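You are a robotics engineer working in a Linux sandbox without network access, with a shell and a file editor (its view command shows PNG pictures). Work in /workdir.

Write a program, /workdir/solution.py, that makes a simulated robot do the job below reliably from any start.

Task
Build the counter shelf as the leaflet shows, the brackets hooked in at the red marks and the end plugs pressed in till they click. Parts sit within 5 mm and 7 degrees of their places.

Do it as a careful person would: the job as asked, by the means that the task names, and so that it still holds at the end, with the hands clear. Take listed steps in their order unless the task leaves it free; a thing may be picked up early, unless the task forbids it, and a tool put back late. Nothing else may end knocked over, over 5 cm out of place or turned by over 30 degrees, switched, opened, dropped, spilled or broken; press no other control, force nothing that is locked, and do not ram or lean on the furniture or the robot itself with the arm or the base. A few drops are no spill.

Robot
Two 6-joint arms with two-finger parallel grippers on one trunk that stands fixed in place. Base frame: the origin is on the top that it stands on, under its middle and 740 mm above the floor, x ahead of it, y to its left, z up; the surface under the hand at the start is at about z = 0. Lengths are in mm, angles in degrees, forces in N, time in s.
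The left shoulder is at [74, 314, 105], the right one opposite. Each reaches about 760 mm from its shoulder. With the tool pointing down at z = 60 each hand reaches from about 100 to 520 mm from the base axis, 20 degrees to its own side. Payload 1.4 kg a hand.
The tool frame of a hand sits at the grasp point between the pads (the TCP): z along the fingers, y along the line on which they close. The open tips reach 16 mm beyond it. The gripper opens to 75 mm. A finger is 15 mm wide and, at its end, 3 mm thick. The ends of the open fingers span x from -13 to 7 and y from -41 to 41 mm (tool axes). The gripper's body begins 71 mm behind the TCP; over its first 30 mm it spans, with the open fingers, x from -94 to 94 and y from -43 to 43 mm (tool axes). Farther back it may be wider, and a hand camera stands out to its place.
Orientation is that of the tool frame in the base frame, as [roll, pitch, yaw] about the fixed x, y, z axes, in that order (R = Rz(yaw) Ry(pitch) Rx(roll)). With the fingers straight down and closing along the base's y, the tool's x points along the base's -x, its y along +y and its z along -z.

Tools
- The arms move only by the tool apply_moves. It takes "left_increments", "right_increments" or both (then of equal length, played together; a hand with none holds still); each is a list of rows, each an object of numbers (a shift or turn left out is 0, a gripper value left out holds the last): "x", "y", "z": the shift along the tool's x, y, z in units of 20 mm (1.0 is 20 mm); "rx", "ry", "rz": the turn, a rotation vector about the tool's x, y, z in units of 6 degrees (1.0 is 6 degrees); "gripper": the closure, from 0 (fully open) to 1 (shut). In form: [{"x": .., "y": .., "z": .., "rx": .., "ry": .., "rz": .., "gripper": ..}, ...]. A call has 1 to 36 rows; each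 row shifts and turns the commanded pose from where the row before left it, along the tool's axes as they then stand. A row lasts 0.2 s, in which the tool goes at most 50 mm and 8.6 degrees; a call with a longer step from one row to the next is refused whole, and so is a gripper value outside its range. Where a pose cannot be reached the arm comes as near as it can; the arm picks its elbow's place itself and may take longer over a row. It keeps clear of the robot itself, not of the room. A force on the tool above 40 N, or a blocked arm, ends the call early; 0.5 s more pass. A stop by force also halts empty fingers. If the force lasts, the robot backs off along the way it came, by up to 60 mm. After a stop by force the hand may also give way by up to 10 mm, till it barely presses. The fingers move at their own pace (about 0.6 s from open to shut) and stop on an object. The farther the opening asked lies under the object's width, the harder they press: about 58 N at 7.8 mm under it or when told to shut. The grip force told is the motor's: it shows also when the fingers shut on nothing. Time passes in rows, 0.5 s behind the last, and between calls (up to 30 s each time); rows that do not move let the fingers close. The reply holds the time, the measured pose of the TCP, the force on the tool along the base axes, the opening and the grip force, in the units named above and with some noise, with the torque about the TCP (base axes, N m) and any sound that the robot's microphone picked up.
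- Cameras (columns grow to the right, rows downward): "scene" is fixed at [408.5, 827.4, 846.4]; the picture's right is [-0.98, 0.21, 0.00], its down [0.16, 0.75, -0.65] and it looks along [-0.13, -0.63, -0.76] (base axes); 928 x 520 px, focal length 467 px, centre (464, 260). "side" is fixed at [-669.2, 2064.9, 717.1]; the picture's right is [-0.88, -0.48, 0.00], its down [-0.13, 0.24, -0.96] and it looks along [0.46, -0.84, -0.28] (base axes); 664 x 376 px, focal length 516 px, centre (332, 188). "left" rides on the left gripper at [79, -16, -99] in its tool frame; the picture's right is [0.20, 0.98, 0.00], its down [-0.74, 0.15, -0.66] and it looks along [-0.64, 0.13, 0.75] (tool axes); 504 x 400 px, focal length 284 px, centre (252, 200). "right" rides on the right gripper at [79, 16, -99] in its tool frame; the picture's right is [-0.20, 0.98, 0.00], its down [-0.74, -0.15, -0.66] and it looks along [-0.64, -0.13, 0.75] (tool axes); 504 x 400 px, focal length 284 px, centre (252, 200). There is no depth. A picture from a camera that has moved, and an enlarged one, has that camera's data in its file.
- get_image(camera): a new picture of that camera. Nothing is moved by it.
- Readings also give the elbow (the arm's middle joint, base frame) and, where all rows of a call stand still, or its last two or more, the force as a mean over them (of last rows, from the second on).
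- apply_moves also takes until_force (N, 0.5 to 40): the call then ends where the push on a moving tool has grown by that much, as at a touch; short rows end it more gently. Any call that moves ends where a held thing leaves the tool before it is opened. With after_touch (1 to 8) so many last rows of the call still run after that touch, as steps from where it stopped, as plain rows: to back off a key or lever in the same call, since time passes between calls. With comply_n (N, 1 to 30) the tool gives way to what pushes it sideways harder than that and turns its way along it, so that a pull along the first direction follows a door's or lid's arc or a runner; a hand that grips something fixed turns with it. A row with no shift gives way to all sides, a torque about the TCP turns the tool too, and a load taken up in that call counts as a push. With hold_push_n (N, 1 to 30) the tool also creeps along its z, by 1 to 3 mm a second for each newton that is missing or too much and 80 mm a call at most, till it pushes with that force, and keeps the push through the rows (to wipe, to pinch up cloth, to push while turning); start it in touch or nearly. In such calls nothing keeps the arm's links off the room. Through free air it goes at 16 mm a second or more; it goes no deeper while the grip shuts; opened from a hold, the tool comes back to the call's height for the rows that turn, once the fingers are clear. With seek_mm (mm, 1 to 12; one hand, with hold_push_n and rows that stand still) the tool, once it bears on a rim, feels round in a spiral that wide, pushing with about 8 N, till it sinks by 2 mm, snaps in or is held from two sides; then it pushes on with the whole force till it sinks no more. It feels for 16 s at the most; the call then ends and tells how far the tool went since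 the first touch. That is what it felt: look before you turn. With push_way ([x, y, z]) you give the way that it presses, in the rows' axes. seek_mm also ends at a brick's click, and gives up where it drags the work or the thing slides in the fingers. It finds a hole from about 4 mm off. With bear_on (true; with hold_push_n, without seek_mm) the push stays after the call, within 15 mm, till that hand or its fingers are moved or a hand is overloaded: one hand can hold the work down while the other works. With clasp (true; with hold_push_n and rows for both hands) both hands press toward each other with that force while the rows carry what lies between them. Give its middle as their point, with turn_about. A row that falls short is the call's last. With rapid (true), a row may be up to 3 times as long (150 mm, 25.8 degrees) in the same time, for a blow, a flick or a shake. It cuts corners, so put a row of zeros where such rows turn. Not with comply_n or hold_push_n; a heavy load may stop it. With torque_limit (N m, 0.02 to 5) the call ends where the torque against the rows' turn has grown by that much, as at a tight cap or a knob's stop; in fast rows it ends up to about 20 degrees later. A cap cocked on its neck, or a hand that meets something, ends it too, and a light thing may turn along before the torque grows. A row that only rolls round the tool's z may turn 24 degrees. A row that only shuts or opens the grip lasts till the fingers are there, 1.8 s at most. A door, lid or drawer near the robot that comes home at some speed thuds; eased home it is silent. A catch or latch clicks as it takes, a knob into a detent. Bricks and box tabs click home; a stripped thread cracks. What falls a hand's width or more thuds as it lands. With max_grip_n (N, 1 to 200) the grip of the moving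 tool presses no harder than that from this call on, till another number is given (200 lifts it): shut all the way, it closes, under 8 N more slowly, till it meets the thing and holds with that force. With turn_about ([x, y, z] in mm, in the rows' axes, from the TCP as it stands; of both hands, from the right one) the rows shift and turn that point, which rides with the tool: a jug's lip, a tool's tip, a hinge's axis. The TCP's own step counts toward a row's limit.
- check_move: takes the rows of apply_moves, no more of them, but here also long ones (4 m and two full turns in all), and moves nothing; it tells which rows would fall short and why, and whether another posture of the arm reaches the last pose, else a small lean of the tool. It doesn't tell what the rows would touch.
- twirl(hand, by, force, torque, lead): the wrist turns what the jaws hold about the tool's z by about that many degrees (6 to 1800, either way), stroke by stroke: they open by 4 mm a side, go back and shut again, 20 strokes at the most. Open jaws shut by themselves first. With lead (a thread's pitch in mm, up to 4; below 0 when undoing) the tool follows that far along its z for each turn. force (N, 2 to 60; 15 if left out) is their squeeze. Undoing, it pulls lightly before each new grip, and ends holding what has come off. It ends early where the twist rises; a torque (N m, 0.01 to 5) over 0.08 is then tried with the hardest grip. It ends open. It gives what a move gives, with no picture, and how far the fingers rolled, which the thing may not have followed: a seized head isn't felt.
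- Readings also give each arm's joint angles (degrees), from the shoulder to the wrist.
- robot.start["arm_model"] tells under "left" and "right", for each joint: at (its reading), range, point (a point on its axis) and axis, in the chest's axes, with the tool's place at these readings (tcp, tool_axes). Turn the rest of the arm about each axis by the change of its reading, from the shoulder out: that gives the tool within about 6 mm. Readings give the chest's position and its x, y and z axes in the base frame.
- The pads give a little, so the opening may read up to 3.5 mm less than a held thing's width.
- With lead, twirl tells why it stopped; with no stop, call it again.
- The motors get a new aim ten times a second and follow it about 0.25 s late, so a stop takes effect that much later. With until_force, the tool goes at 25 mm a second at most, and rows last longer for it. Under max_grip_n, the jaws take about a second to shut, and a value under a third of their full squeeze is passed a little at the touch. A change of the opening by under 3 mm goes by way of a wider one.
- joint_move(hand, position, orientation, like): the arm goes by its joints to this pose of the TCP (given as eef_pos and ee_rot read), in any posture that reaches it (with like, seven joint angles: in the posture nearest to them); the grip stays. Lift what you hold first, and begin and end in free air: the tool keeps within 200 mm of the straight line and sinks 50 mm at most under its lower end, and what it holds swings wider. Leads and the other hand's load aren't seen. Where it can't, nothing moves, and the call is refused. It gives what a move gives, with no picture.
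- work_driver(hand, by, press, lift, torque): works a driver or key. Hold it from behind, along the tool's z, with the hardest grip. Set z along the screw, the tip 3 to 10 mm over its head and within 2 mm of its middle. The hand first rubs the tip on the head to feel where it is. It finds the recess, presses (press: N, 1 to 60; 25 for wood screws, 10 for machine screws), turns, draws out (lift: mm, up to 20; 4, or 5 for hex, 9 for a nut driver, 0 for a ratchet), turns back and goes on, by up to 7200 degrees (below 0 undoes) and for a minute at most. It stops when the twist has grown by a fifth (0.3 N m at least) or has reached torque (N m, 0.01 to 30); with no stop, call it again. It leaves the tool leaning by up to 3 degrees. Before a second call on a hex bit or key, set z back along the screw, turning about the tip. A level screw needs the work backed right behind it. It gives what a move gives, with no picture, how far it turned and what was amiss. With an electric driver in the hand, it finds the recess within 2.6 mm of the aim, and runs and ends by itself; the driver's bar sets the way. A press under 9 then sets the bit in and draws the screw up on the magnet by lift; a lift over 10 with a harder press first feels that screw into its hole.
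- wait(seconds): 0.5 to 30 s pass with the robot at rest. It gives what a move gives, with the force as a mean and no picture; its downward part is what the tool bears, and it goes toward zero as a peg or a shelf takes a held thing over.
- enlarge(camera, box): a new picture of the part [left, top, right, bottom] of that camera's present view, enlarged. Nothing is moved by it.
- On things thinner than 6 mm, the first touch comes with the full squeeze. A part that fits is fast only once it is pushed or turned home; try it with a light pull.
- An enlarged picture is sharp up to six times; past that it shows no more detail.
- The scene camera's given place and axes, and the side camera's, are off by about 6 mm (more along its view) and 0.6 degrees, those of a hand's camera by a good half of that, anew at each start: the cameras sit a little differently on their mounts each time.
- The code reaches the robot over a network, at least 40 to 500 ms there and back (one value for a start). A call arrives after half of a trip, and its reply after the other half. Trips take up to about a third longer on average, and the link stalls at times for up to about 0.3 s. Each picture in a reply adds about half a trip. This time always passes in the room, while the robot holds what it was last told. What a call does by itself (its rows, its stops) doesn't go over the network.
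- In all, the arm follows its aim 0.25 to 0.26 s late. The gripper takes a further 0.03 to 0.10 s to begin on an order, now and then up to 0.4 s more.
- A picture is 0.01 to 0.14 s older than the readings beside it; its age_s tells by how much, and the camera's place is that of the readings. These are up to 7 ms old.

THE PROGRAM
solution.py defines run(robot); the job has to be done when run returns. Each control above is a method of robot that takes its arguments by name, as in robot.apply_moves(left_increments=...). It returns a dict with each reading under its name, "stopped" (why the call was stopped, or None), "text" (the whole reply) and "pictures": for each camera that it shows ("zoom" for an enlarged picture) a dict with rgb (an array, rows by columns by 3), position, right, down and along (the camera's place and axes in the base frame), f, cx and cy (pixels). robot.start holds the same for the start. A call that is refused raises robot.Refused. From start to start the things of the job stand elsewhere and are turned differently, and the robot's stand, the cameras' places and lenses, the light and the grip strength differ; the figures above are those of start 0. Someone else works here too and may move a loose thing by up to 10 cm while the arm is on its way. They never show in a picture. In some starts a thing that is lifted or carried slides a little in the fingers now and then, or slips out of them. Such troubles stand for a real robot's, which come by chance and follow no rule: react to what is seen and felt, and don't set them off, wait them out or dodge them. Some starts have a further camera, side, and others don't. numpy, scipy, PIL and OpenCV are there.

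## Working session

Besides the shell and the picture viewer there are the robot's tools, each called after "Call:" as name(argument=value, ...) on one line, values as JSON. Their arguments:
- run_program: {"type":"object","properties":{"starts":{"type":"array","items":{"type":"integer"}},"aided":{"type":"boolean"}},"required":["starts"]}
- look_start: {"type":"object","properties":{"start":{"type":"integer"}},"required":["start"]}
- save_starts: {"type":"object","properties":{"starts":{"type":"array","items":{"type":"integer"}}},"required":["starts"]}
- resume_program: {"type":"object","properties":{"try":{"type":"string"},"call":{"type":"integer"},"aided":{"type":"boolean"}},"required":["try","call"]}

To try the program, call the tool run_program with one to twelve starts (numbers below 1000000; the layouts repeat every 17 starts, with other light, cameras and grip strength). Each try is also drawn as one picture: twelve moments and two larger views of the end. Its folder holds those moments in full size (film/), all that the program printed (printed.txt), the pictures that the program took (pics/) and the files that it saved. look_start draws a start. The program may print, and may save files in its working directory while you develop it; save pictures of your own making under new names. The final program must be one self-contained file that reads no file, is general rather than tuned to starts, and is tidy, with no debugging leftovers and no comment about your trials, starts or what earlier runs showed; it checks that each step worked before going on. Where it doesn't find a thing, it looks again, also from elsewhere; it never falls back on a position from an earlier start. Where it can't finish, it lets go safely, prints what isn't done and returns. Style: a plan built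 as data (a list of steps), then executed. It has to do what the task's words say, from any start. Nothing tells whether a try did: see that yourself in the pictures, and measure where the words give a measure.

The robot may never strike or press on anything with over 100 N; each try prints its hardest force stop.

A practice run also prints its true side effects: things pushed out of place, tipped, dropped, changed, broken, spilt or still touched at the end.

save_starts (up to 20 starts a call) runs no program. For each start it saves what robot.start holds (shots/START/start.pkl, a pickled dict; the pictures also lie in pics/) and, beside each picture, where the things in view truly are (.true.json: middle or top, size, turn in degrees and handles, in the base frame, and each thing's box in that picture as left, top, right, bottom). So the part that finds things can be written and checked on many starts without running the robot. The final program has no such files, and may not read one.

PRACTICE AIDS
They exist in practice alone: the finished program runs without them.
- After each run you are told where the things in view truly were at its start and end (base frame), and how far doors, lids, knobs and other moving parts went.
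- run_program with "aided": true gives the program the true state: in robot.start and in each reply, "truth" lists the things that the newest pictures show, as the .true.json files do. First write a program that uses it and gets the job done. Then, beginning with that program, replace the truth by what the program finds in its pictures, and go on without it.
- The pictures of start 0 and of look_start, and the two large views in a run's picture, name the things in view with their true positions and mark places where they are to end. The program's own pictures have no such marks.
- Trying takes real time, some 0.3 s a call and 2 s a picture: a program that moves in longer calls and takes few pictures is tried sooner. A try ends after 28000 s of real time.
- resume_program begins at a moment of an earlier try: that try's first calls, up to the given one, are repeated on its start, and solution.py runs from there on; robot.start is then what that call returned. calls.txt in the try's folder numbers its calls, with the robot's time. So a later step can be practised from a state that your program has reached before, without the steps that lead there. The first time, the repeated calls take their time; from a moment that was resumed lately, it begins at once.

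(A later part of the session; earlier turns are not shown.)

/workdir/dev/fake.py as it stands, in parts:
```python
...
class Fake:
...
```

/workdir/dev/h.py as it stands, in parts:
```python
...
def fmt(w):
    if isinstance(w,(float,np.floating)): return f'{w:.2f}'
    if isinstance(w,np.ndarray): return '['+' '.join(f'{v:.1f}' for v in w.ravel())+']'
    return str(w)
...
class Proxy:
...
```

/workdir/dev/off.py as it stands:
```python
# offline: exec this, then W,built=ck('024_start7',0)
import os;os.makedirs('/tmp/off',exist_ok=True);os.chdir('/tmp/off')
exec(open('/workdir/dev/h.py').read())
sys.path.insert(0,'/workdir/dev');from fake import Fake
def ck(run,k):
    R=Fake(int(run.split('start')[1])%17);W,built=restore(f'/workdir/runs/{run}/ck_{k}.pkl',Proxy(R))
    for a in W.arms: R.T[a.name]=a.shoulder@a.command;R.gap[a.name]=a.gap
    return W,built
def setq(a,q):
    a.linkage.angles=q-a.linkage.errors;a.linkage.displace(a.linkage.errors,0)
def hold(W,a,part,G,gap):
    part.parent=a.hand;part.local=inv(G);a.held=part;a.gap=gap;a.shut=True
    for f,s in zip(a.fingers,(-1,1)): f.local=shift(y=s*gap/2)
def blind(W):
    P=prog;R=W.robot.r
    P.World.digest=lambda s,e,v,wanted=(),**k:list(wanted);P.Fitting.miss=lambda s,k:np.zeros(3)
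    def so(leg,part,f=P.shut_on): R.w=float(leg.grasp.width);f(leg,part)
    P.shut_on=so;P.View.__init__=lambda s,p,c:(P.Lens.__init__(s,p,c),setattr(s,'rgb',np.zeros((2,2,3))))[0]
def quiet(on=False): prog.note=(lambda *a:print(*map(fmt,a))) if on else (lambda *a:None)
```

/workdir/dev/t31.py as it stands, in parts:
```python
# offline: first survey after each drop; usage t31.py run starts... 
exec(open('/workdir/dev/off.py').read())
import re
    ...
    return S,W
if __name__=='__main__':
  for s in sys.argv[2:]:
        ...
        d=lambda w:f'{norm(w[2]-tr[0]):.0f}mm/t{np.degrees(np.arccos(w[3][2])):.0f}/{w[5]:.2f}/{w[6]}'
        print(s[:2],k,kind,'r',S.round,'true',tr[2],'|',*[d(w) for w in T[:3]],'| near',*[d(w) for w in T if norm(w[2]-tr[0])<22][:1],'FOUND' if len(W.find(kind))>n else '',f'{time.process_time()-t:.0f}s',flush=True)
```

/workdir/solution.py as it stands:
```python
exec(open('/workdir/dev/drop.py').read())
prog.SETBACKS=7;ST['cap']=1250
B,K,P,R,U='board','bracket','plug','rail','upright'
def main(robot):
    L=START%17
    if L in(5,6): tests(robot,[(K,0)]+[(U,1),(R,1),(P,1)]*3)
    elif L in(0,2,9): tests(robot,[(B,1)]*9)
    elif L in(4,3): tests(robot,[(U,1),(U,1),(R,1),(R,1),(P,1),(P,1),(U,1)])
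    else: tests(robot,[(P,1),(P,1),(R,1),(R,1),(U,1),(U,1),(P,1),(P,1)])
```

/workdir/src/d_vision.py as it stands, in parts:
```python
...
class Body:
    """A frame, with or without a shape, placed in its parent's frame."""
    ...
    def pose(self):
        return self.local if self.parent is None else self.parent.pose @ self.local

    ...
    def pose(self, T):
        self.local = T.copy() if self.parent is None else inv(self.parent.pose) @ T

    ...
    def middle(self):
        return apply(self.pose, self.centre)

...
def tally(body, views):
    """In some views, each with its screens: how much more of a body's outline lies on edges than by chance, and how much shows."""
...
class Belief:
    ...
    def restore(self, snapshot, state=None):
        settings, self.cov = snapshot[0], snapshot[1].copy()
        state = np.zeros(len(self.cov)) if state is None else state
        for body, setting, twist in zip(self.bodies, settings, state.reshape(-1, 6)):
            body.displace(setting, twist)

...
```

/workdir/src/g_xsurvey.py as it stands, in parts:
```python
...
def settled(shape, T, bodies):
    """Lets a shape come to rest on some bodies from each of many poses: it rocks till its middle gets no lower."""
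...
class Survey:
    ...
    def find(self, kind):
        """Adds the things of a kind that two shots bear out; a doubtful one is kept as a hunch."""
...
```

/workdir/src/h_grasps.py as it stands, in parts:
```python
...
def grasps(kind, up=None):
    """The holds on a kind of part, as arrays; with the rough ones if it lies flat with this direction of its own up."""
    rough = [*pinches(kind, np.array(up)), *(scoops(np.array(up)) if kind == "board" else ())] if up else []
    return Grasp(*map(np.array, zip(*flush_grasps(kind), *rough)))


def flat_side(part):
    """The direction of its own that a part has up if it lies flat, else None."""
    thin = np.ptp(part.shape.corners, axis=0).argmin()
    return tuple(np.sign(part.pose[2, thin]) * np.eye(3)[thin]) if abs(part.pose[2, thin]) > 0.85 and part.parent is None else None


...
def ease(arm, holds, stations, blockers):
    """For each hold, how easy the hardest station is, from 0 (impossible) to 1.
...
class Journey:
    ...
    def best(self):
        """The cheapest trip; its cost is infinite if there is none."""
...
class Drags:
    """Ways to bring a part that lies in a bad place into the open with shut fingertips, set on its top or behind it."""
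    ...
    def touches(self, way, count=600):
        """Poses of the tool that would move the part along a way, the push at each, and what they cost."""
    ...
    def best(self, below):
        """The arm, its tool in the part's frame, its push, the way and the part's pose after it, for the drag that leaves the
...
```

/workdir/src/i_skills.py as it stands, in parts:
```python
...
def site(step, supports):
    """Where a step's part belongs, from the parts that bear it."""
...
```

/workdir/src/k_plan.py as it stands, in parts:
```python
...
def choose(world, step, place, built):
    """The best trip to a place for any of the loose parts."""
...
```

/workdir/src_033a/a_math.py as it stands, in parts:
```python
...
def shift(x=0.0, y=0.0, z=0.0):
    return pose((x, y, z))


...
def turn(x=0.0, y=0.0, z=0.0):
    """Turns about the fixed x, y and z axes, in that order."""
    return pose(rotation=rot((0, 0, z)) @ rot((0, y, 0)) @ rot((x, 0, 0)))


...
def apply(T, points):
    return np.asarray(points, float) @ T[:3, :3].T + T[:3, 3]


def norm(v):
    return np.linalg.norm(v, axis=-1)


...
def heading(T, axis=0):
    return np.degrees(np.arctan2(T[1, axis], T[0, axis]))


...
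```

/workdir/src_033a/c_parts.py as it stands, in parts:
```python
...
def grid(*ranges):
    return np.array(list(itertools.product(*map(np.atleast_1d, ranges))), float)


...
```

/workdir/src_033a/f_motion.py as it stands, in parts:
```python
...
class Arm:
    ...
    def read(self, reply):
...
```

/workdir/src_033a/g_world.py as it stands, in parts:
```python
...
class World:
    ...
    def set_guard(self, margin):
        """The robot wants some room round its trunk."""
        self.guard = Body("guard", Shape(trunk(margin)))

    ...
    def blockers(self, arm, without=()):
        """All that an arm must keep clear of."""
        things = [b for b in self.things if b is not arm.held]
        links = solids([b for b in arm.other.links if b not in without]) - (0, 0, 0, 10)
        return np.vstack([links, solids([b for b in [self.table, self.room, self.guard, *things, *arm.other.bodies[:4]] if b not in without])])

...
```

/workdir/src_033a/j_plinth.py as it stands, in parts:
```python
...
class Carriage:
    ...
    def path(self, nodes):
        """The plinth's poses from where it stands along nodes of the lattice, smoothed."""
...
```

```bash
cd /workdir; export OMP_NUM_THREADS=1; cat > dev/t34.py <<'EOF'
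# offline: how often a dropped part can be taken. usage: t34.py seed count steps...
exec(open('/workdir/dev/off.py').read());quiet();Body.anchor=None
rng=np.random.default_rng(int(sys.argv[1]));out=[]
def case(run,k,T=None):
    W,built=ck(run,k);W.lost,W.errors,W.mishaps,W.setbacks=[],[],[],1;step=PLAN[k];place=site(step,[built[n] for n in step.on])
    loose=[b for b in W.find(step.kind) if b not in built.values()];part=loose[0];built=dict(built,**{str(i):b for i,b in enumerate(loose[1:])})
    if T is not None: part.pose=T
    return W,built,step,place,part
def attempt(W,built,step,place,part):
    log=[]
    for n in range(4):
        trip=choose(W,step,place,built)
        d=trip.taking>1.9+.25*W.setbacks and Drags(W,part).best(trip.taking-.7)
        log.append(f"{trip.taking:.1f}/{trip.cost:.1f}"+(f" f{trip.legs[0].grasp.firmness:.1f}" if trip.legs else '')+(f" drag{'T' if d[2].any() else 'S'}{norm(d[3]):.0f}" if d else ''))
        if d: part.pose=d[4]
        elif trip.legs or n: break
        W.setbacks+=1
    return bool(trip.legs),log
if __name__=='__main__':
  for n in range(int(sys.argv[2])):
    run=f'030_start{rng.choice([114,105,106,116,102])}';k=int(rng.choice(sys.argv[3:]));W,built,step,place,part=case(run,k)
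    m=part.middle+rng.uniform(0,1)*(apply(place,part.centre)-(60,0,0)-part.middle) if rng.random()<.6 else np.r_[rng.uniform(170,360),rng.uniform(-200,200),0]
    m=m+rng.normal(0,35,3);yaw=heading(place)+rng.normal(0,50)
    R=turn(z=yaw)@(turn(y=90) if part.name=='upright' else np.eye(4))
    T=np.array([shift(*m)@R@(turn(z=a) if part.name=='upright' else turn(x=a)@turn(y=rng.uniform(0,360)*(part.shape.radius<90)))@shift(*-part.centre) for a in rng.uniform(0,360)+rng.normal(0,20,40)])
    T[:,:2,3]+=rng.normal(0,20,(40,2))
    T=settled(part.shape,T,[W.plates,W.room]+[b for b in W.things if b is not part]);z=(T[:,:3,:3]@part.centre+T[:,:3,3])[:,2];part.pose=T[np.argsort(z)[8]]
    if part.middle[2]>280: continue
    T0=part.pose;t=time.process_time();ok,log=attempt(W,built,step,place,part)
    print(n,run[9:],k,part.name,fmt(apply(T0,part.centre)),fmt(T0[2,:3]),'OK' if ok else 'STUCK',*log,f'{time.process_time()-t:.0f}s',flush=True)
    out.append((run,k,T0,ok));pickle.dump(out,open(f'/tmp/t34_{sys.argv[1]}.pkl','wb'))
EOF
(timeout 420 python3 dev/t34.py 1 30 5 9 > /tmp/a.txt 2>&1 & timeout 420 python3 dev/t34.py 2 40 1 2 6 10 11 12 > /tmp/b.txt 2>&1; wait); cat /tmp/a.txt /tmp/b.txt | cut -c1-150
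```

```text
0 106 9 board [224.3 182.5 30.4] [0.1 0.4 0.9] OK inf/inf dragT92 1.4/2.8 f-1.0 4s
1 102 9 board [327.3 -112.7 35.1] [0.1 0.1 1.0] OK 2.1/4.8 f-0.1 2s
2 102 5 board [271.7 362.4 19.0] [-0.0 0.0 1.0] OK 2.2/4.0 f-0.3 dragS28 1.3/2.7 f-0.8 4s
3 114 9 board [317.7 247.5 144.5] [0.3 -0.5 -0.8] OK 0.9/1.8 f0.3 1s
4 116 9 board [316.7 76.5 170.7] [-0.0 -0.8 0.6] OK 0.3/0.5 f0.8 0s
5 102 5 board [284.7 -115.3 34.3] [0.0 0.2 -1.0] OK 1.2/1.6 f-0.7 2s
6 106 5 board [227.1 -61.4 17.7] [0.0 0.1 1.0] OK 2.1/4.3 f-0.6 2s
7 105 9 board [429.3 -76.6 99.9] [-0.4 -0.8 -0.5] OK 0.6/2.0 f0.3 0s
8 102 5 board [321.5 462.5 26.5] [-0.1 -0.0 -1.0] OK 1.3/2.6 f-0.8 1s
9 102 9 board [228.3 5.2 53.0] [0.0 -0.7 0.7] OK 0.2/0.3 f0.8 0s
10 106 5 board [282.1 85.4 37.7] [-0.0 -0.3 1.0] OK 0.5/4.3 f0.3 1s
11 116 9 board [335.0 -98.2 198.2] [0.5 -0.9 -0.1] OK inf/inf dragT24 0.3/1.8 f0.7 2s
12 102 5 board [381.7 480.5 36.4] [-0.1 0.4 0.9] OK 3.3/4.6 f-0.5 dragT200 1.2/2.6 f-0.7 3s
13 106 5 board [343.0 -146.3 40.3] [-0.2 0.1 -1.0] OK 1.3/2.1 f-0.8 2s
14 102 5 board [204.5 -109.7 21.2] [-0.0 -0.2 1.0] OK 1.6/3.5 f-0.3 1s
15 116 5 board [360.8 394.5 40.4] [0.0 -0.0 1.0] OK 2.1/2.9 f-0.6 2s
16 116 9 board [271.2 -262.6 27.5] [-0.0 -0.1 -1.0] OK 2.6/4.1 f-0.4 dragS28 0.6/0.9 f0.7 5s
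17 114 9 board [331.4 141.7 167.4] [-0.2 0.6 0.8] OK 1.0/2.3 f0.6 0s
18 114 9 board [269.9 118.3 145.1] [-0.3 0.0 0.9] OK 2.2/4.8 f-0.4 dragT100 0.2/0.5 f0.7 3s
19 105 9 board [143.6 -63.9 9.0] [-0.0 0.0 1.0] STUCK inf/inf dragT20 inf/inf dragT28 inf/inf dragT16 inf/inf dragS20 9s
20 106 5 board [316.0 43.4 91.5] [-0.2 -0.8 0.6] OK 0.5/2.6 f0.4 0s
21 114 5 board [335.1 472.7 37.6] [-0.0 -0.5 -0.9] OK 1.5/2.5 f-1.0 1s
22 106 5 board [242.5 75.2 22.3] [-0.1 0.2 1.0] OK 2.2/4.4 f-0.8 2s
23 105 9 board [228.0 117.2 46.5] [-0.0 0.9 0.3] OK 0.9/2.3 f0.6 1s
24 102 9 board [223.2 90.9 114.6] [-0.5 -0.6 -0.6] OK 0.2/0.5 f0.7 0s
25 106 9 board [297.1 28.3 171.8] [0.2 0.3 0.9] OK 0.3/1.7 f0.6 1s
26 114 5 board [263.2 39.5 20.4] [-0.1 0.0 1.0] OK 2.9/5.7 f-0.8 dragT52 2.1/4.8 f-0.3 6s
27 105 9 board [369.2 324.7 34.0] [-0.0 0.1 1.0] OK 2.5/3.9 f-0.8 dragT28 0.7/1.7 f0.3 4s
28 102 5 board [277.1 105.3 22.6] [-0.1 0.0 1.0] OK 3.5/5.5 f-0.8 dragT72 2.0/4.1 f-0.3 4s
29 105 5 board [342.2 -14.9 65.7] [-0.0 0.9 0.5] OK inf/inf dragT44 0.4/2.1 f0.7 2s
0 102 2 upright [233.4 132.8 25.5] [0.2 1.0 -0.1] OK 0.4/1.6 f0.8 0s
1 102 12 plug [352.8 -173.4 21.1] [-0.0 0.0 -1.0] OK 0.6/2.6 f0.4 2s
2 105 6 rail [322.2 256.5 20.2] [-0.0 0.9 -0.3] OK 1.1/2.6 f-0.4 1s
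3 106 12 plug [191.6 157.2 10.0] [0.0 -0.9 0.3] OK 1.1/1.8 f0.7 1s
4 105 12 plug [223.0 -94.4 9.9] [-0.0 -0.9 0.4] OK 0.9/1.4 f0.5 2s
5 102 11 plug [184.1 -49.5 10.0] [-0.0 -0.9 0.4] OK 0.4/20.4 f0.7 6s
6 105 12 plug [211.9 -157.8 10.4] [-0.0 -0.9 0.5] OK 0.4/1.0 f0.7 0s
7 116 6 rail [329.2 -243.3 19.7] [-0.0 1.0 0.1] OK 0.4/2.1 f0.5 1s
8 106 6 rail [433.7 -292.9 20.8] [-0.0 1.0 -0.1] OK inf/inf dragT56 0.6/2.2 f0.5 4s
9 114 10 rail [321.9 274.9 106.5] [0.9 0.1 0.5] OK 0.5/2.2 f0.9 1s
10 114 6 rail [186.9 45.4 6.4] [0.0 -1.0 0.0] OK 0.6/2.1 f0.5 1s
11 102 6 rail [368.8 -162.6 25.8] [-0.0 0.9 0.5] OK 1.3/1.4 f0.4 3s
12 102 1 upright [329.7 239.2 31.0] [1.0 -0.0 -0.0] OK 1.3/2.4 f0.7 0s
13 102 11 plug [203.8 28.8 10.0] [0.0 -0.9 0.4] OK 0.5/1.1 f0.7 0s
14 105 12 plug [199.9 -201.0 10.0] [0.0 -1.0 0.3] OK 3.0/23.0 f0.6 dragT88 0.4/20.4 f0.7 15s
15 116 12 plug [266.9 -388.9 18.5] [-0.0 0.9 0.3] OK 0.5/1.1 f0.7 1s
16 106 12 plug [168.5 109.8 10.0] [-0.0 -1.0 0.0] OK 0.4/20.4 f0.8 10s
17 105 11 plug [206.9 134.2 10.0] [0.0 1.0 0.0] OK 0.6/1.3 f0.7 0s
18 106 1 upright [315.5 -50.3 45.5] [-0.6 0.8 0.1] OK 0.1/1.6 f1.0 0s
19 102 6 rail [394.5 -177.7 71.9] [0.4 -0.4 0.8] OK 0.5/0.7 f0.9 0s
20 114 11 plug [269.4 411.1 16.8] [0.0 -1.0 0.0] OK 0.4/20.4 f0.8 5s
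21 105 2 upright [361.6 -191.4 30.4] [-1.0 -0.0 -0.1] OK 0.2/2.2 f1.0 0s
22 116 12 plug [217.3 34.9 11.6] [-0.0 0.8 0.6] OK 1.8/3.0 f0.6 3s
23 116 10 rail [254.5 79.6 107.0] [-0.7 0.4 -0.6] OK 0.5/2.1 f0.5 1s
24 106 11 plug [284.5 311.2 12.7] [-0.9 -0.0 0.4] OK 0.4/1.8 f0.8 1s
25 106 6 rail [384.4 -50.3 72.3] [0.5 -0.8 -0.4] OK 0.1/1.9 f1.0 1s
26 114 6 rail [342.0 -108.4 57.3] [-0.4 0.9 0.1] OK 1.1/2.6 f-0.5 1s
27 106 12 plug [184.2 -103.5 10.0] [-0.0 0.9 0.4] OK 0.7/1.3 f0.8 1s
28 116 10 rail [363.3 389.5 21.1] [0.0 -0.8 0.5] OK 0.7/2.3 f0.5 0s
29 106 6 rail [209.5 221.1 11.0] [0.0 0.9 -0.3] OK 0.7/2.2 f0.5 1s
30 102 1 upright [403.8 380.5 35.2] [-1.0 -0.0 0.1] OK 0.3/2.8 f0.9 1s
31 114 10 rail [376.2 8.4 208.7] [-0.9 0.4 0.1] OK 1.6/4.3 f0.9 1s
32 105 12 plug [259.8 -324.6 17.7] [0.0 0.9 0.3] OK 0.6/1.2 f0.5 1s
33 114 2 upright [412.9 -67.4 38.4] [0.2 1.0 0.1] OK 0.2/1.6 f0.8 0s
34 106 10 rail [396.3 117.2 93.5] [0.5 0.4 -0.7] OK 1.7/3.4 f0.9 1s
35 106 1 upright [266.2 -194.6 26.6] [1.0 -0.3 0.0] OK inf/inf dragS56 0.2/1.4 f0.9 2s
36 105 6 rail [229.1 102.0 21.0] [-0.1 -1.0 0.3] OK 0.5/2.2 f0.5 1s
37 102 12 plug [128.8 23.0 10.0] [0.0 -0.9 0.4] OK 0.4/20.4 f0.7 10s
38 102 6 rail [247.8 128.4 58.0] [-0.4 -0.6 -0.7] OK 0.1/1.5 f1.0 1s
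39 102 12 plug [228.6 -201.2 18.6] [0.0 -1.0 0.0] OK 0.6/1.3 f0.7 0s
```

```bash
cd /workdir; for r in runs/031_start* runs/032_start*; do if grep -q "##### board" $r/log.txt; then echo == $r; awk '/##### /{on=($4=="board")} on' $r/log.txt | grep " leg \|TRUTH\|why\|RESULT\|drag" | grep -v "'drop'" | sed -E 's/\[\(\(/((/; s/\.0([,\)])/\1/g; s/\(\(381, -?[0-9]+, 56\), -?[0-9]+, 90\),? ?//; s/belief.*//; s/\x27action\x27, \x27fetch\x27,? ?//; s/leg (left|right) \[[^]]*\] \[[^]]*\] \[[^]]*\]/leg \1/' | awk '{$1="";$2="";printf "%s |", $0} END{print ""}' | sed -E "s/why Lost \['board'\] /L/g; s/'//g; s/, go, play.*?call\]/]/" | cut -c1-1500; fi; done
```

```text
== runs/031_start0
  TRUTH ((345, -348, 11), -9, 10), ] |  leg right 56.00 -0.76 18.00 0.00 |  L[take, pick, grip, shut_on] |  TRUTH ((345, -348, 11), -9, 10), ] |  drag right [0.0 -0.0 -1.0] [344.3 -347.0 17.6] [-15.8 2.8 0.0] |  L[] |  TRUTH ((341, -346, 11), -9, 10), ] |  drag right [0.0 -0.0 -1.0] [340.5 -344.8 17.7] [16.0 0.0 0.0] |  L[] |  TRUTH ((349, -347, 11), -9, 10), ] |  drag right [-0.0 0.0 -1.0] [348.6 -346.1 16.5] [16.4 11.5 0.0] |  L[] |  TRUTH ((355, -342, 11), -9, 11), ] |  leg right 9.20 -0.43 93.00 32.00 |  leg left 9.20 0.84 18.00 0.00 |  RESULT board True setbacks 5 time 535.50 |  why Failed [] [] |  TRUTH ((416, 157, 37), -90, 48)] |  drag left [0.2 0.2 -1.0] [461.2 715.5 8.2] [-240.0 0.0 0.0] |  L[] |  TRUTH ((416, 157, 37), -90, 48)] |  leg left 9.20 0.83 18.00 0.00 |  leg right 9.20 0.32 18.00 0.00 |  TRUTH ((366, 68, 372), -140, 28), ((416, 157, 37), -90, 48)] |  leg right 8.90 1.00 18.00 0.00 |  RESULT board True setbacks 3 time 452.60 |  TRUTH ((358, 244, 54), -98, 30), ((416, 157, 36), -90, 47)] |  drag left [0.3 0.2 -1.0] [454.4 698.9 7.6] [-16.0 0.0 0.0] |  L[] |
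== runs/031_start2
  TRUTH ((599, -317, 17), -91, 170)] |  leg right 9.20 -0.58 93.00 19.00 |  leg left 9.20 0.79 18.00 0.00 |  TRUTH ((362, 98, 243), -152, 49), ] |  leg left 9.10 1.00 18.00 0.00 |  RESULT board True setbacks 1 time 188.50 |  TRUTH ((360, 273, 46), 89, 10), ] |  leg left 9.20 0.75 18.00 0.00 |  RESULT board True setbacks 1 time 154.30 |  why Failed [] [] |  TRUTH ((359, 114, 68), -105, 164), ((359, 283, 43), 88, 16)] |  drag left [0.4 -0.2 -0.9] [594.0 495.2 8.1] [-240.0 0.0 0.0] |  L[] |  why Failed [] [] |  why Failed [] [] |  why Failed [] [] |  RESULT board False setbacks 6 time 656.00 |  TRUTH ((292, 271, 37), 120, 13), ((341, 107, 64), -94, 168)] |  L[action, pick, reach_for] |
== runs/031_start9
  TRUTH ((462, -304, 29), -10, 7)] |  leg right 9.20 -0.82 93.00 14.00 |  TRUTH ((469, -300, 81), -12, 18)] |  leg right 8.70 1.00 18.00 0.00 |  leg left 9.20 0.37 18.00 0.00 |  RESULT board True setbacks 1 time 160.40 |  why Failed [] [] |  TRUTH ((379, 92, 42), -91, 60), ] |  leg left 9.20 -0.61 93.00 19.00 |  L[take, pick, reach_for] |  TRUTH ((379, 92, 42), -91, 60), ] |  leg left 9.20 -0.31 93.00 32.00 |  L[take, pick, grip, shut_on] |  TRUTH ((379, 92, 42), -91, 60), ((384, 531, 56), 178, 90)] |  leg left 9.20 -0.22 93.00 32.00 |  L[take, pick, grip, shut_on] |  why Failed [] [] |  RESULT board False setbacks 6 time 586.90 |  TRUTH ((379, 92, 42), -91, 60), ((385, 530, 56), 178, 90)] |  TRUTH ((379, 92, 42), -91, 60), ((379, 601, 17), 179, 19)] |  drag left [0.1 -0.0 -1.0] [375.4 601.8 5.5] [-19.7 -3.5 0.0] |  L[] |  TRUTH ((377, 606, 15), -178, 17), ((379, 92, 42), -91, 60)] |  drag left [0.1 0.1 -1.0] [581.2 532.4 8.3] [-12.0 -20.8 0.0] |  L[] |  TRUTH ((377, 606, 15), -178, 17), ((379, 92, 42), -91, 60)] |  drag left [0.1 -0.0 -1.0] [374.7 607.9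 5.4] [-15.8 2.8 0.0] |  L[] |
== runs/032_start17
  TRUTH ((380, -209, 45), 1, 169), ] |  leg right 9.20 -0.64 93.00 19.00 |  L[take, pick, grip, shut_on] |  TRUTH ((388, -240, 45), 3, 169)] |  drag right [-0.0 -0.0 -1.0] [443.3 -227.6 44.1] [-95.1 -113.4 0.0] |  L[] |  TRUTH ((382, -241, 45), 3, 169)] |  leg right 9.20 -0.55 93.00 19.00 |  TRUTH ((392, -253, 109), 8, 151)] |  leg right 9.10 1.00 18.00 0.00 |  L[set_aside, put_down, approach] |  TRUTH ((260, -25, 35), -170, 155), ((427, -87, 38), 15, 160)] |  leg left 9.20 0.84 18.00 0.00 |  leg right 9.20 0.86 18.00 0.00 |
== runs/032_start19
  TRUTH ((481, -359, 33), -2, 173)] |  leg right 56.00 -0.76 18.00 0.00 |  L[take, pick, grip, shut_on] |  TRUTH ((478, -394, 24), 1, 160)] |  leg right 9.20 -0.22 93.00 14.00 |  TRUTH ((480, -408, 75), 4, 146)] |  leg right 8.70 1.00 18.00 0.00 |  leg left 9.20 0.74 18.00 0.00 |  L[take, hand_over, grip, shut_on] |  TRUTH ((339, -83, 405), -17, 16), ] |  leg right 8.70 1.00 18.00 0.00 |  leg left 9.20 0.82 18.00 0.00 |  L[take, hand_over, reach_for] |  TRUTH ((239, -14, 416), -3, 48), ] |  leg right 8.70 1.00 18.00 0.00 |  leg left 9.20 0.81 18.00 0.00 |  L[take, hand_over, grip, shut_on] |  TRUTH ((259, -27, 345), -33, 34), ] |  leg right 8.70 1.00 18.00 0.00 |  leg left 9.20 0.61 18.00 0.00 |  L[take, hand_over, grip, shut_on] |  TRUTH ((323, 34, 335), -5, 14), ] |  leg right 8.70 1.00 18.00 0.00 |  leg left 9.20 0.33 18.00 0.00 |  TRUTH ((230, 86, 444), -6, 44), ] |  leg left 8.90 1.00 18.00 0.00 |  RESULT board True setbacks 6 time 418.90 |  TRUTH ((277, -1, 52), -96, 145), ] |  leg right 9.20 0.62 18.00 0.00 |  RESULT board True setbacks 1 time 73.70 |  TRUTH ((412, 22, 39), -88, 136)] |  L[] |  TRUTH ((412, 22, 39), -88, 136)] |  L[] |  TRUTH ((412, 22, 39), -88, 136)] |  L[]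 |  TRUTH ((412, 22, 39), -88, 136)] |  L[] |  TRUTH ((412, 22, 39), -88, 136)] |  L[] |  TRUTH ((412, 22, 39), -88, 136)] |  L[] |  RESULT board False setbacks 7 time 229.20 |  TRUTH ((412, 22, 39), -88, 136)] |  TRUTH ((418, 21, 27), -86, 158), ((474, 181, 87), -86, 120)] |  leg left 56.00 -0.79 
== runs/032_start26
  TRUTH ((380, 90, 41), -89, 57), ] |  leg left 9.20 0.85 18.00 0.00 |  RESULT board True setbacks 1 time 110.40 |  TRUTH ((292, 34, 51), -90, 146), ] |  L[] |  TRUTH ((292, 34, 51), -90, 146), ] |  L[] |  TRUTH ((292, 34, 51), -90, 146), ] |  L[] |  TRUTH ((292, 34, 51), -90, 146), ] |  L[] |  TRUTH ((292, 34, 51), -90, 146), ] |  L[] |  TRUTH ((292, 34, 51), -90, 146), ] |  L[] |  RESULT board False setbacks 7 time 384.80 |  TRUTH ((292, 34, 51), -90, 146), ] |  TRUTH ((292, 34, 51), -90, 146), ((488, -177, 88), 16, 74)] |  leg right 9.20 0.82 18.00 0.00 |  leg left 9.20 0.84 18.00 0.00 |  RESULT board True setbacks 1 time 206.30 |  TRUTH ((282, 36, 26), -94, 180), ((387, 65, 44), 91, 124)] |  leg left 9.20 0.78 18.00 0.00 |  leg right 9.20 0.80 18.00 0.00 |  RESULT board True setbacks 1 time 139.50 |  TRUTH ((282, 36, 26), -94, 180), ((402, -78, 65), -81, 6)] |  leg right 9.20 -0.46 93.00 14.00 |  TRUTH ((282, 36, 26), -94, 180), ((407, -78, 116), -82, 21)] |  leg right 9.10 1.00 18.00 0.00 |  leg left 9.20 0.72 18.00 0.00 |  RESULT board True setbacks 1 time 138.50 |  TRUTH ((282, 36, 26), -94, 180), ((418, 151, 45), 90, 138)] |  L[] |
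```

```bash
cd /workdir; awk '$1>=405 && $1<=443 || $1>=951 && $1<=993' runs/032_start17/log.txt | grep -v "  pic\|    mv\|turns" | cut -c1-170; grep -n "^25[0] \|^469 " runs/032_start17/text.txt | cut -c1-900
```

```text
  405 c222 [356.6 -322.9 31.9] 2.60 1.37 ['right', 'left']
  405 c225 TRUTH [((360.0, -330.0, 32.0), 48.0, 171), ((381.0, 589.0, 56.0), -180.0, 90)] belief [356.6 -322.9 31.9] [0.1 -0.1 -1.0]
  405 c225 leg right [-106.0 1.0 -20.0] [0.0 0.0 1.0] [-1.0 0.0 0.0] 56.00 -0.66 18.00 0.00
  414 c231 pre [-5.4 -0.5 10.1 -0.5 0.2 -0.1]
  418 c234 pre [-2.2 1.3 -0.2 0.1 0.2 0.2]
  424 c236 at [-0.6 -0.2 -0.4 -0.1 -0.1 0.0]
  428 c239 low [-1.1 0.8 -0.8 0.4 0.6 0.2] [-0.9 0.0 2.5]
  430 c240 gap 59.20 56.00
  434 c242 lift [-1.3 1.4 2.2 0.1 0.5 0.0]
  434 c243 re-found board 3 0.59 0.74
  434 c243 slid [-3.1 6.7 -1.1 -1.5 8.3 -1.3]
  434 c243 ===== x 6
  434 c243 [359.1 -321.4 54.2] 1.30 0.00 ['right', 'left']
  434 c246 TRUTH [((358.0, -327.0, 53.0), 48.0, 175), ((381.0, 589.0, 56.0), -180.0, 90)] belief [359.1 -321.4 54.2] [-0.0 -0.1 -1.0]
  434 c246 leg right [-108.9 7.7 -16.0] [0.1 0.0 1.0] [-1.0 0.0 0.1] 59.70 1.00 18.00 0.00
  434 c246 leg left [-25.0 -30.0 4.6] [0.0 1.0 0.0] [-1.0 0.0 0.0] 9.20 0.83 18.00 0.00
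  442 c250 STOPPED apply_moves stopped in row 14 (right hand): the held thing left the tool; the commanded pose is now the measured one
  442 c250 FAILED <prog.Body object at 0x7f9ad8524750>
  442 c250    why Lost ['board'] ['action', 'fetch', 'take', 'hand_over', 'approach', 'go', 'play', 'play', 'send', 'call']
  951 c442 [398.9 255.6 40.7] 2.35 1.17 ['left', 'right']
  951 c445 TRUTH [((400.0, 250.0, 41.0), -91.0, 148), ((425.0, -86.0, 38.0), 16.0, 161)] belief [398.9 255.6 40.7] [-0.1 -0.5 -0.9]
  951 c445 leg left [-106.0 1.0 -20.0] [0.0 0.0 1.0] [1.0 0.0 0.0] 56.00 -0.66 18.00 0.00
  956 c448 pre [-3.1 -3.9 9.0 1.0 0.0 -0.1]
  960 c451 pre [-1.3 -3.0 -0.6 -0.3 0.3 -0.4]
  966 c453 at [1.5 0.1 2.7 0.1 -0.6 0.1]
  969 c455 at [0.7 0.5 -0.2 -0.1 -0.2 0.0]
  974 c458 low [1.2 1.2 0.2 -0.1 -0.3 0.3] [-0.2 -0.6 0.7]
  975 c459 gap 59.20 56.00
  979 c461 lift [-1.0 1.7 -1.5 -0.2 0.5 1.2]
  979 c462 slid [-7.2 7.5 -3.2 -1.3 7.8 -0.3]
  979 c462 ===== x 2
  979 c462 [413.2 252.6 68.3] 1.19 0.00 ['left', 'right']
  979 c465 TRUTH [((410.0, 248.0, 73.0), -90.0, 147), ((425.0, -86.0, 38.0), 16.0, 161)] belief [413.2 252.6 68.3] [-0.2 -0.5 -0.8]
  979 c465 leg left [-112.1 8.5 -17.7] [0.1 0.0 1.0] [1.0 -0.0 -0.1] 59.70 1.00 18.00 0.00
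  979 c465 leg right [2.1 -29.6 4.6] [-0.3 0.9 0.0] [0.9 0.3 0.0] 9.20 0.85 18.00 0.00
  992 c469 STOPPED apply_moves stopped in row 20 (left hand): the held thing left the tool; the commanded pose is now the measured one
  992 c469 SOUND heard: thud
  992 c469 FAILED <prog.Body object at 0x7f9ad8526d50>
  992 c469    why Lost ['board'] ['action', 'fetch', 'take', 'hand_over', 'approach', 'go', 'play', 'play', 'send', 'call']
250:250 apply_moves clock: 441.5 | left_eef_pos: [262.4, 406.4, 374.3] | left_ee_rot: [-167.1, 64.9, -137.9] | left_ft_force: [0.3, 0.4, 0.1] | left_torque: [-0.03, 0.02, -0.01] | left_finger_gap: 74.9 | left_finger_force: 0.1 | left_joint angles: [-30.3, -35.5, 0.0, 89.0, 61.0, 87.8, 5.0] | left_elbow: [-55.1, 232.9, 320.0] | right_eef_pos: [369.1, -149.3, 285.4] | right_ee_rot: [-177.9, 46.6, -147.6] | right_ft_force: [1.2, -0.3, 1.6] | right_torque: [0.04, -0.01, -0.01] | right_finger_gap: 0.0 | right_finger_force: 44.3 | right_joint angles: [25.1, -9.5, 0.0, 85.6, 57.4, 86.9, -5.0] | right_elbow: [38.9, -310.1, 365.0] | right joints allow a turn about the tool's z of: [130.0, -110.0] | chest position: [-0.2, 0.1, 104.9] | chest axes: [[1.0, 0.0, 0.0], [0.0, 1.0, 0.0], [0.0, 0.0, 1.0]] | stopped in row 14 (right hand): the held thing left the tool; the commanded pose is now the measur
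469:469 apply_moves clock: 991.9 | left_eef_pos: [328.1, 146.6, 419.0] | left_ee_rot: [-114.9, 39.1, -151.3] | left_ft_force: [0.0, 0.0, 1.7] | left_torque: [-0.01, 0.0, -0.01] | left_finger_gap: 0.0 | left_finger_force: 44.3 | left_joint angles: [7.9, -18.0, 0.0, 78.1, 53.4, 55.2, 34.2] | left_elbow: [-0.9, 308.1, 356.1] | right_eef_pos: [261.0, -419.6, 382.2] | right_ee_rot: [-177.1, 68.5, 151.8] | right_ft_force: [-0.5, -0.8, -0.6] | right_torque: [0.0, -0.02, 0.03] | right_finger_gap: 17.9 | right_finger_force: 0.0 | right_joint angles: [-29.4, -36.3, 0.0, 90.1, 57.6, 91.7, -0.5] | right_elbow: [-59.2, -233.1, 318.0] | left joints allow a turn about the tool's z of: [160.0, -80.0] | chest position: [-0.2, 0.1, 104.9] | chest axes: [[1.0, 0.0, 0.0], [0.0, 1.0, 0.0], [0.0, 0.0, 1.0]] | heard: thud | stopped in row 20 (left hand): the held thing left the tool; the commanded pose is now 
```

```bash
cd /workdir; export OMP_NUM_THREADS=1; cat > /tmp/e.py <<'EOF'
import sys;sys.path.insert(0,'dev');from rp import rep
rep('c_p','''                  [((0, 1, 0), 56, (x, 1, -3), 6) for x in (-106, 106)], (0,),
                  grid((-120, 120), (-48, 48), 0), (2.5, 3, 5),''','''                  (), (0,), grid((-120, 120), (-48, 48), 0), (2.5, 3, 5),''')
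rep('h_g','''    return grasps(part.name, flat_side(part)) if PARTS[part.name].flats and flat_side(part) else grasps(part.name)''',
'''    return grasps(part.name, flat_side(part) if part.name in ("bracket", "board", "rail") else None)''')
EOF
python3 /tmp/e.py; grep -n "grasps(" src/*.py | grep -v "^src/h_g" ; (timeout 420 python3 dev/t34.py 1 30 5 9 > /tmp/a.txt 2>&1 & timeout 420 python3 dev/t34.py 3 30 3 4 7 8 > /tmp/b.txt 2>&1; wait); cat /tmp/a.txt /tmp/b.txt | cut -c1-150
```

```text
src/j_plinth.py:12:        self.holds = some(grasps("plinth"), grasps("plinth").pose[:, 2, 2] < -0.8)
0 106 9 board [224.3 182.5 30.4] [0.1 0.4 0.9] OK inf/inf dragT180 1.8/3.4 f-0.7 4s
1 102 9 board [328.2 -131.1 34.0] [0.1 0.0 -1.0] OK 2.0/3.5 f-0.1 2s
2 102 5 board [263.0 361.6 22.3] [-0.0 -0.1 -1.0] OK inf/inf dragT20 2.1/3.3 f-0.5 3s
3 114 9 board [275.4 227.3 168.7] [0.2 0.9 -0.5] OK 0.2/1.6 f0.8 1s
4 116 9 board [239.2 96.7 169.9] [0.1 -0.9 -0.3] OK 0.2/0.3 f0.8 0s
5 102 5 board [260.6 -134.7 38.1] [0.1 0.1 -1.0] OK 2.5/4.3 f-0.3 dragS32 0.4/2.2 f0.8 5s
6 106 5 board [227.1 -59.5 17.8] [0.0 0.2 1.0] OK 1.9/3.2 f-0.7 1s
7 105 9 board [406.6 -47.6 97.0] [0.3 0.9 -0.2] OK 0.5/1.9 f0.3 1s
8 102 5 board [319.6 460.7 25.5] [-0.1 0.1 -1.0] OK 1.7/3.1 f-0.6 2s
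9 102 9 board [229.5 -46.7 50.8] [-0.0 -0.7 0.8] OK 0.1/0.3 f0.8 0s
10 106 5 board [307.2 70.1 47.4] [0.3 -0.0 1.0] OK 2.9/5.1 f-0.6 dragT100 1.6/4.4 f-0.2 4s
11 116 9 board [345.9 -69.5 204.2] [0.3 0.9 0.4] OK 0.5/1.9 f0.3 1s
12 102 5 board [402.8 521.7 41.4] [0.0 0.5 0.9] OK 3.2/4.5 f-0.6 dragS24 0.1/2.0 f0.8 3s
13 106 5 board [315.8 -185.1 40.5] [-0.0 -0.5 -0.8] OK 0.5/1.0 f0.7 0s
14 102 5 board [233.2 -88.3 21.3] [0.1 0.0 1.0] OK 2.8/4.2 f-0.8 1s
15 116 5 board [392.4 407.4 42.1] [-0.0 -0.3 1.0] OK 0.7/3.5 f0.6 2s
16 116 9 board [275.5 -239.6 26.9] [0.0 0.1 -1.0] OK 2.5/3.9 f-0.5 dragS24 0.3/0.5 f0.7 4s
17 114 9 board [310.0 132.5 154.8] [-0.1 0.4 0.9] OK 0.4/1.9 f0.6 1s
18 114 9 board [257.7 147.6 145.8] [0.8 -0.3 -0.5] OK 1.3/4.0 f0.3 1s
19 105 9 board [153.2 -54.8 8.8] [-0.0 -0.0 1.0] OK inf/inf dragS36 3.3/5.0 f-0.7 5s
20 106 5 board [331.7 53.9 89.2] [-0.3 -0.4 0.8] OK 0.6/2.8 f0.3 0s
21 114 5 board [303.1 504.3 37.3] [0.2 0.1 -1.0] OK 1.9/3.0 f-0.3 2s
22 106 5 board [256.4 64.4 20.2] [0.1 -0.0 1.0] OK 2.8/5.0 f-0.7 dragS20 2.4/4.6 f-0.6 5s
23 105 9 board [233.8 109.3 50.6] [-0.0 1.0 0.3] OK 1.3/4.1 f0.3 1s
24 102 9 board [223.2 90.9 69.5] [0.1 -0.9 -0.3] OK 0.5/1.4 f0.3 0s
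25 106 9 board [297.8 79.4 163.3] [-0.0 -0.6 -0.8] OK 0.5/1.4 f0.3 0s
26 114 5 board [273.1 48.2 20.3] [-0.1 0.0 1.0] OK 2.8/5.3 f-0.6 2s
27 105 9 board [306.8 317.4 32.3] [0.0 -0.1 -1.0] OK 5.2/6.6 f-0.2 dragS116 0.5/2.0 f0.3 4s
28 102 5 board [273.4 86.3 23.9] [-0.0 -0.0 1.0] OK 2.3/8.2 f-0.6 6s
29 105 5 board [292.8 -13.7 55.9] [0.0 -0.7 -0.7] OK 0.9/4.4 f0.3 1s
0 102 3 bracket [318.3 162.5 24.7] [1.0 0.0 0.0] OK 1.7/3.0 f-0.3 4s
1 116 3 bracket [249.4 -48.7 25.5] [-1.0 -0.0 -0.0] OK 0.3/1.6 f0.7 2s
2 106 7 bracket [453.8 -89.5 23.5] [-0.1 0.5 0.9] OK 0.2/1.4 f0.9 1s
3 102 8 bracket [244.9 -46.6 28.1] [-0.6 0.3 0.8] OK 0.1/1.3 f0.9 1s
4 116 8 bracket [232.5 208.5 7.4] [1.0 -0.0 -0.0] OK 1.0/2.5 f-0.0 1s
5 102 4 bracket [342.9 -15.8 27.1] [-1.0 0.0 0.1] OK 0.5/1.9 f0.5 1s
6 102 8 bracket [329.3 -117.1 22.7] [0.6 0.3 0.7] OK 1.4/2.9 f1.0 2s
7 106 4 bracket [327.3 -17.6 24.8] [1.0 0.0 0.0] OK 0.6/1.7 f0.5 1s
8 116 7 bracket [390.4 -84.6 87.2] [-0.2 0.5 -0.8] OK 2.2/3.8 f0.6 dragS32 0.6/3.2 f0.8 6s
9 105 3 bracket [172.2 97.8 7.1] [1.0 0.0 -0.0] OK 0.6/1.7 f0.5 1s
10 114 7 bracket [392.2 -146.6 21.1] [1.0 0.1 0.0] OK 0.9/2.2 f-0.2 2s
11 114 4 bracket [391.6 153.0 41.5] [-0.6 0.0 0.8] OK 2.3/3.4 f0.5 dragT260 0.1/1.3 f0.9 7s
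12 106 8 bracket [191.8 156.9 7.9] [-1.0 -0.0 0.0] OK 0.6/1.7 f0.5 1s
13 116 7 bracket [154.8 -204.2 7.2] [1.0 0.0 0.0] OK 1.0/2.3 f-0.1 1s
14 102 8 bracket [197.0 -153.3 17.3] [1.0 0.1 -0.1] OK 0.9/2.2 f-0.2 1s
15 116 7 bracket [246.4 182.2 12.8] [-0.8 0.2 0.5] OK 1.2/2.7 f0.5 1s
16 106 3 bracket [136.8 39.6 7.3] [1.0 -0.0 0.0] OK 0.7/1.8 f0.4 1s
17 102 4 bracket [255.2 -51.7 24.7] [-1.0 -0.1 0.2] OK 0.6/1.8 f0.5 1s
18 114 7 bracket [394.6 -70.3 73.7] [-0.7 0.5 0.6] OK 1.0/4.1 f0.5 3s
19 102 7 bracket [216.7 195.4 33.6] [0.9 -0.5 -0.0] OK 0.8/3.1 f-0.0 2s
20 105 4 bracket [242.1 -252.7 20.6] [-0.8 0.2 0.6] OK 1.6/2.9 f0.4 1s
21 102 3 bracket [255.9 92.4 24.4] [-1.0 0.0 -0.0] OK 0.8/3.2 f0.1 3s
22 114 8 bracket [396.6 -91.6 30.3] [-0.0 0.2 1.0] OK 0.5/1.7 f0.9 1s
23 102 3 bracket [431.5 -91.6 26.6] [-0.2 0.4 0.9] OK 0.2/1.3 f0.8 1s
24 105 8 bracket [196.2 41.6 20.8] [-0.1 0.5 0.9] OK 0.2/1.6 f0.9 1s
25 116 8 bracket [320.2 162.0 134.4] [-0.2 0.8 -0.5] OK 0.3/1.4 f0.7 1s
26 106 4 bracket [296.2 34.2 24.5] [-1.0 0.0 0.0] OK 0.9/2.4 f-0.1 1s
27 102 7 bracket [376.4 -45.1 35.7] [-0.0 0.4 0.9] OK 0.6/1.8 f0.8 0s
28 114 3 bracket [299.4 -71.4 23.7] [-1.0 -0.0 -0.0] OK 0.7/2.3 f0.5 1s
29 114 8 bracket [254.8 -109.8 22.4] [0.9 0.3 0.3] OK 0.7/1.8 f0.7 1s
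```

```bash
cd /workdir; export OMP_NUM_THREADS=1
(timeout 400 python3 dev/fk2.py 6 > /tmp/a.txt 2>&1 & timeout 400 python3 dev/fk2.py 2 > /tmp/b.txt 2>&1; wait); tail -3 /tmp/a.txt /tmp/b.txt; tail -n 2 /tmp/start6/log.txt /tmp/start2/log.txt | cut -c1-200; echo "exec(open('/workdir/dev/h.py').read())" > solution.py; cp -r src src_033
```

```text
==> /tmp/start6/log.txt <==
 1180 c838    why Lost ['bracket'] ['fit_part', 'fetch']
 1183 c846 END cpu 78.66 MB 263

==> /tmp/start2/log.txt <==
 1480 c1117     mv r 13 lag [-0.0 -0.0 0.1 0.3 -0.0 0.0] F [0.6 1.0 0.0]
 1482 c1121 END cpu 31.16 MB 265tail: option used in invalid context -- 3
```

```bash
cd /workdir; cat dev/fk2.py; grep "=====\|why\|drag\|Error" /tmp/start6/log.txt | tail -32 | cut -c1-150
```

```text
# offline run of the whole plan with truth instead of the survey, no vision
import sys,os,json
sys.path.insert(0,'/workdir/dev');from fake import *
Fake.wait=lambda s,**k:s.reply()
n=int(sys.argv[1]);os.makedirs(f'/tmp/start{n}',exist_ok=True);os.chdir(f'/tmp/start{n}');open('log.txt','w')
g={};exec(open('/workdir/dev/h.py').read(),g);R=Fake(n%17);P=g['prog'];np=P.np
P.World.digest=lambda s,e,v,wanted=(),**k:list(wanted);P.World.find_fingers=lambda s,a:True;P.Fitting.miss=(lambda f:lambda s,k:f(s,k) if k is None else np.zeros(3))(P.Fitting.miss);P.is_seated=(lambda f:lambda p,T:f(p,T) or P.norm(p.pose[:3,3]-T[:3,3])<25)(P.is_seated);P.Fitting.press=(lambda f:lambda s:f(s) or True)(P.Fitting.press)
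def so(leg,part,f=P.shut_on): R.w=float(leg.grasp.width);f(leg,part)
P.shut_on=so;P.View.__init__=lambda s,p,c:(P.Lens.__init__(s,p,c),setattr(s,'rgb',np.zeros((2,2,3))))[0]
def complete(S):
    W=S.world
    if W.things:
        for b in list(S.lost): S.adopt(W.add(b.name,b.pose,(2,2)))
        return
    if len(sys.argv)>2: W0,_=g['restore'](f'/workdir/runs/{sys.argv[2]}/ck_s.pkl',None);bodies=W0.things
    else: bodies=g['truth_bodies'](json.load(open(f'/workdir/shots/truth{n%17}.json')))
    for b in bodies: W.add(b.name,b.pose,(1,.3))
    c=np.mean([b.middle for b in W.things if 'tray' in b.name],0);W.furnish(c[0]+255)
    if not W.find('leaflet'): W.add('leaflet',P.level(c[0]+130,c[1],0,-90),(1,1))
P.Survey.complete=complete
g['run'](R);print('time',R.t)
  642 c415 ===== lower right bracket 0
  727 c482 ===== lower board 0
  907 c609 ===== lower rail 0
  984 c670 ===== upper left bracket 0
 1161 c786 ===== upper right bracket 0
 1161 c786    why Lost ['bracket'] ['fit_part', 'fetch']
 1162 c790 ===== upper right bracket 1
 1162 c790    why Lost ['bracket'] ['fit_part', 'fetch']
 1164 c794 ===== upper right bracket 2
 1164 c794    why Lost ['bracket'] ['fit_part', 'fetch']
 1165 c798 ===== upper right bracket 3
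 1165 c798    why Lost ['bracket'] ['fit_part', 'fetch']
 1167 c802 ===== upper right bracket 4
 1167 c802    why Lost ['bracket'] ['fit_part', 'fetch']
 1168 c806 ===== upper right bracket 5
 1168 c806    why Lost ['bracket'] ['fit_part', 'fetch']
 1170 c810 ===== upper right bracket 6
 1170 c810    why Lost ['bracket'] ['fit_part', 'fetch']
 1171 c814 ===== upper right bracket 7
 1171 c814    why Lost ['bracket'] ['fit_part', 'fetch']
 1173 c818 ===== upper right bracket 8
 1173 c818    why Lost ['bracket'] ['fit_part', 'fetch']
 1174 c822 ===== upper right bracket 9
 1174 c822    why Lost ['bracket'] ['fit_part', 'fetch']
 1176 c826 ===== upper right bracket 10
 1176 c826    why Lost ['bracket'] ['fit_part', 'fetch']
 1177 c830 ===== upper right bracket 11
 1177 c830    why Lost ['bracket'] ['fit_part', 'fetch']
 1179 c834 ===== upper right bracket 12
 1179 c834    why Lost ['bracket'] ['fit_part', 'fetch']
 1180 c838 ===== upper right bracket 13
 1180 c838    why Lost ['bracket'] ['fit_part', 'fetch']
```

```bash
cd /workdir; export OMP_NUM_THREADS=1; grep -A8 "upper right bracket 0" /tmp/start6/log.txt | cut -c1-150; cat > /tmp/t.py <<'EOF'
exec(open('/workdir/dev/off.py').read());quiet()
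R=Fake(6);W,built=restore('/tmp/start6/ck_8.pkl',Proxy(R))
part=[b for b in W.find('bracket') if b not in built.values()][0];print(part.pose.round(1));W.set_guard(0)
D=Drags(W,part);o=np.argsort(D.costs)[:12];print(np.c_[D.ways,D.costs][o].round(1))
for k in o[:5]:
    way=D.ways[k];tools,pushes,costs=D.touches(way)
    stations=[(shift(*share*way),0,back) for share,back in((0,BACK),(0,0),(.33,0),(.67,0),(1,0),(1,BACK))]
    print(np.isfinite(costs).mean(),pushes.any(1).mean(),[(ease(a,Grasp(tools,0*pushes[:,0]),stations,D.blockers[a])>0).mean() for a in W.arms],[(ease(a,Grasp(tools,0*pushes[:,0]),stations[:2],D.blockers[a])>0).mean() for a in W.arms])
EOF
python3 /tmp/t.py
```

```text
 1161 c786 ===== upper right bracket 0
 1161 c786 [603.0 403.0 7.0] inf inf []
 1161 c786 [603.0 403.0 7.0] inf inf []
 1161 c786 [603.0 403.0 7.0] inf inf []
 1161 c786 FAILED <prog.Body object at 0x7f25975f7bd0>
 1161 c786    why Lost ['bracket'] ['fit_part', 'fetch']
 1162 c790 ===== upper right bracket 1
 1162 c790 [603.0 403.0 7.0] inf inf []
 1162 c790 [603.0 403.0 7.0] inf inf []
[[  0.    0.9   0.5 655.1]
 [ -0.    0.5  -0.9 410. ]
 [ -1.    0.    0.    7. ]
 [  0.    0.    0.    1. ]]
[[188.    0.    0.    4.1]
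 [192.    0.    0.    4.1]
 [189.1  33.3   0.    4.1]
 [191.3 -16.7   0.    4.1]
 [185.1 -32.6   0.    4.1]
 [197.  -52.8   0.    4.2]
 [195.5 -71.1   0.    4.2]
 [204.8  36.1   0.    4.2]
 [200.9  53.8   0.    4.2]
 [188.5  87.9   0.    4.2]
 [199.2 -72.5   0.    4.2]
 [192.1  89.6   0.    4.2]]
0.7716666666666666 0.49166666666666664 [np.float64(0.0), np.float64(0.0)] [np.float64(0.028333333333333332), np.float64(0.0)]
0.77 0.54 [np.float64(0.0), np.float64(0.0)] [np.float64(0.018333333333333333), np.float64(0.0)]
0.7516666666666667 0.515 [np.float64(0.0), np.float64(0.0)] [np.float64(0.02666666666666667), np.float64(0.0)]
0.8233333333333334 0.5033333333333333 [np.float64(0.0), np.float64(0.0)] [np.float64(0.03), np.float64(0.0)]
0.7983333333333333 0.485 [np.float64(0.0), np.float64(0.0)] [np.float64(0.021666666666666667), np.float64(0.0)]
```

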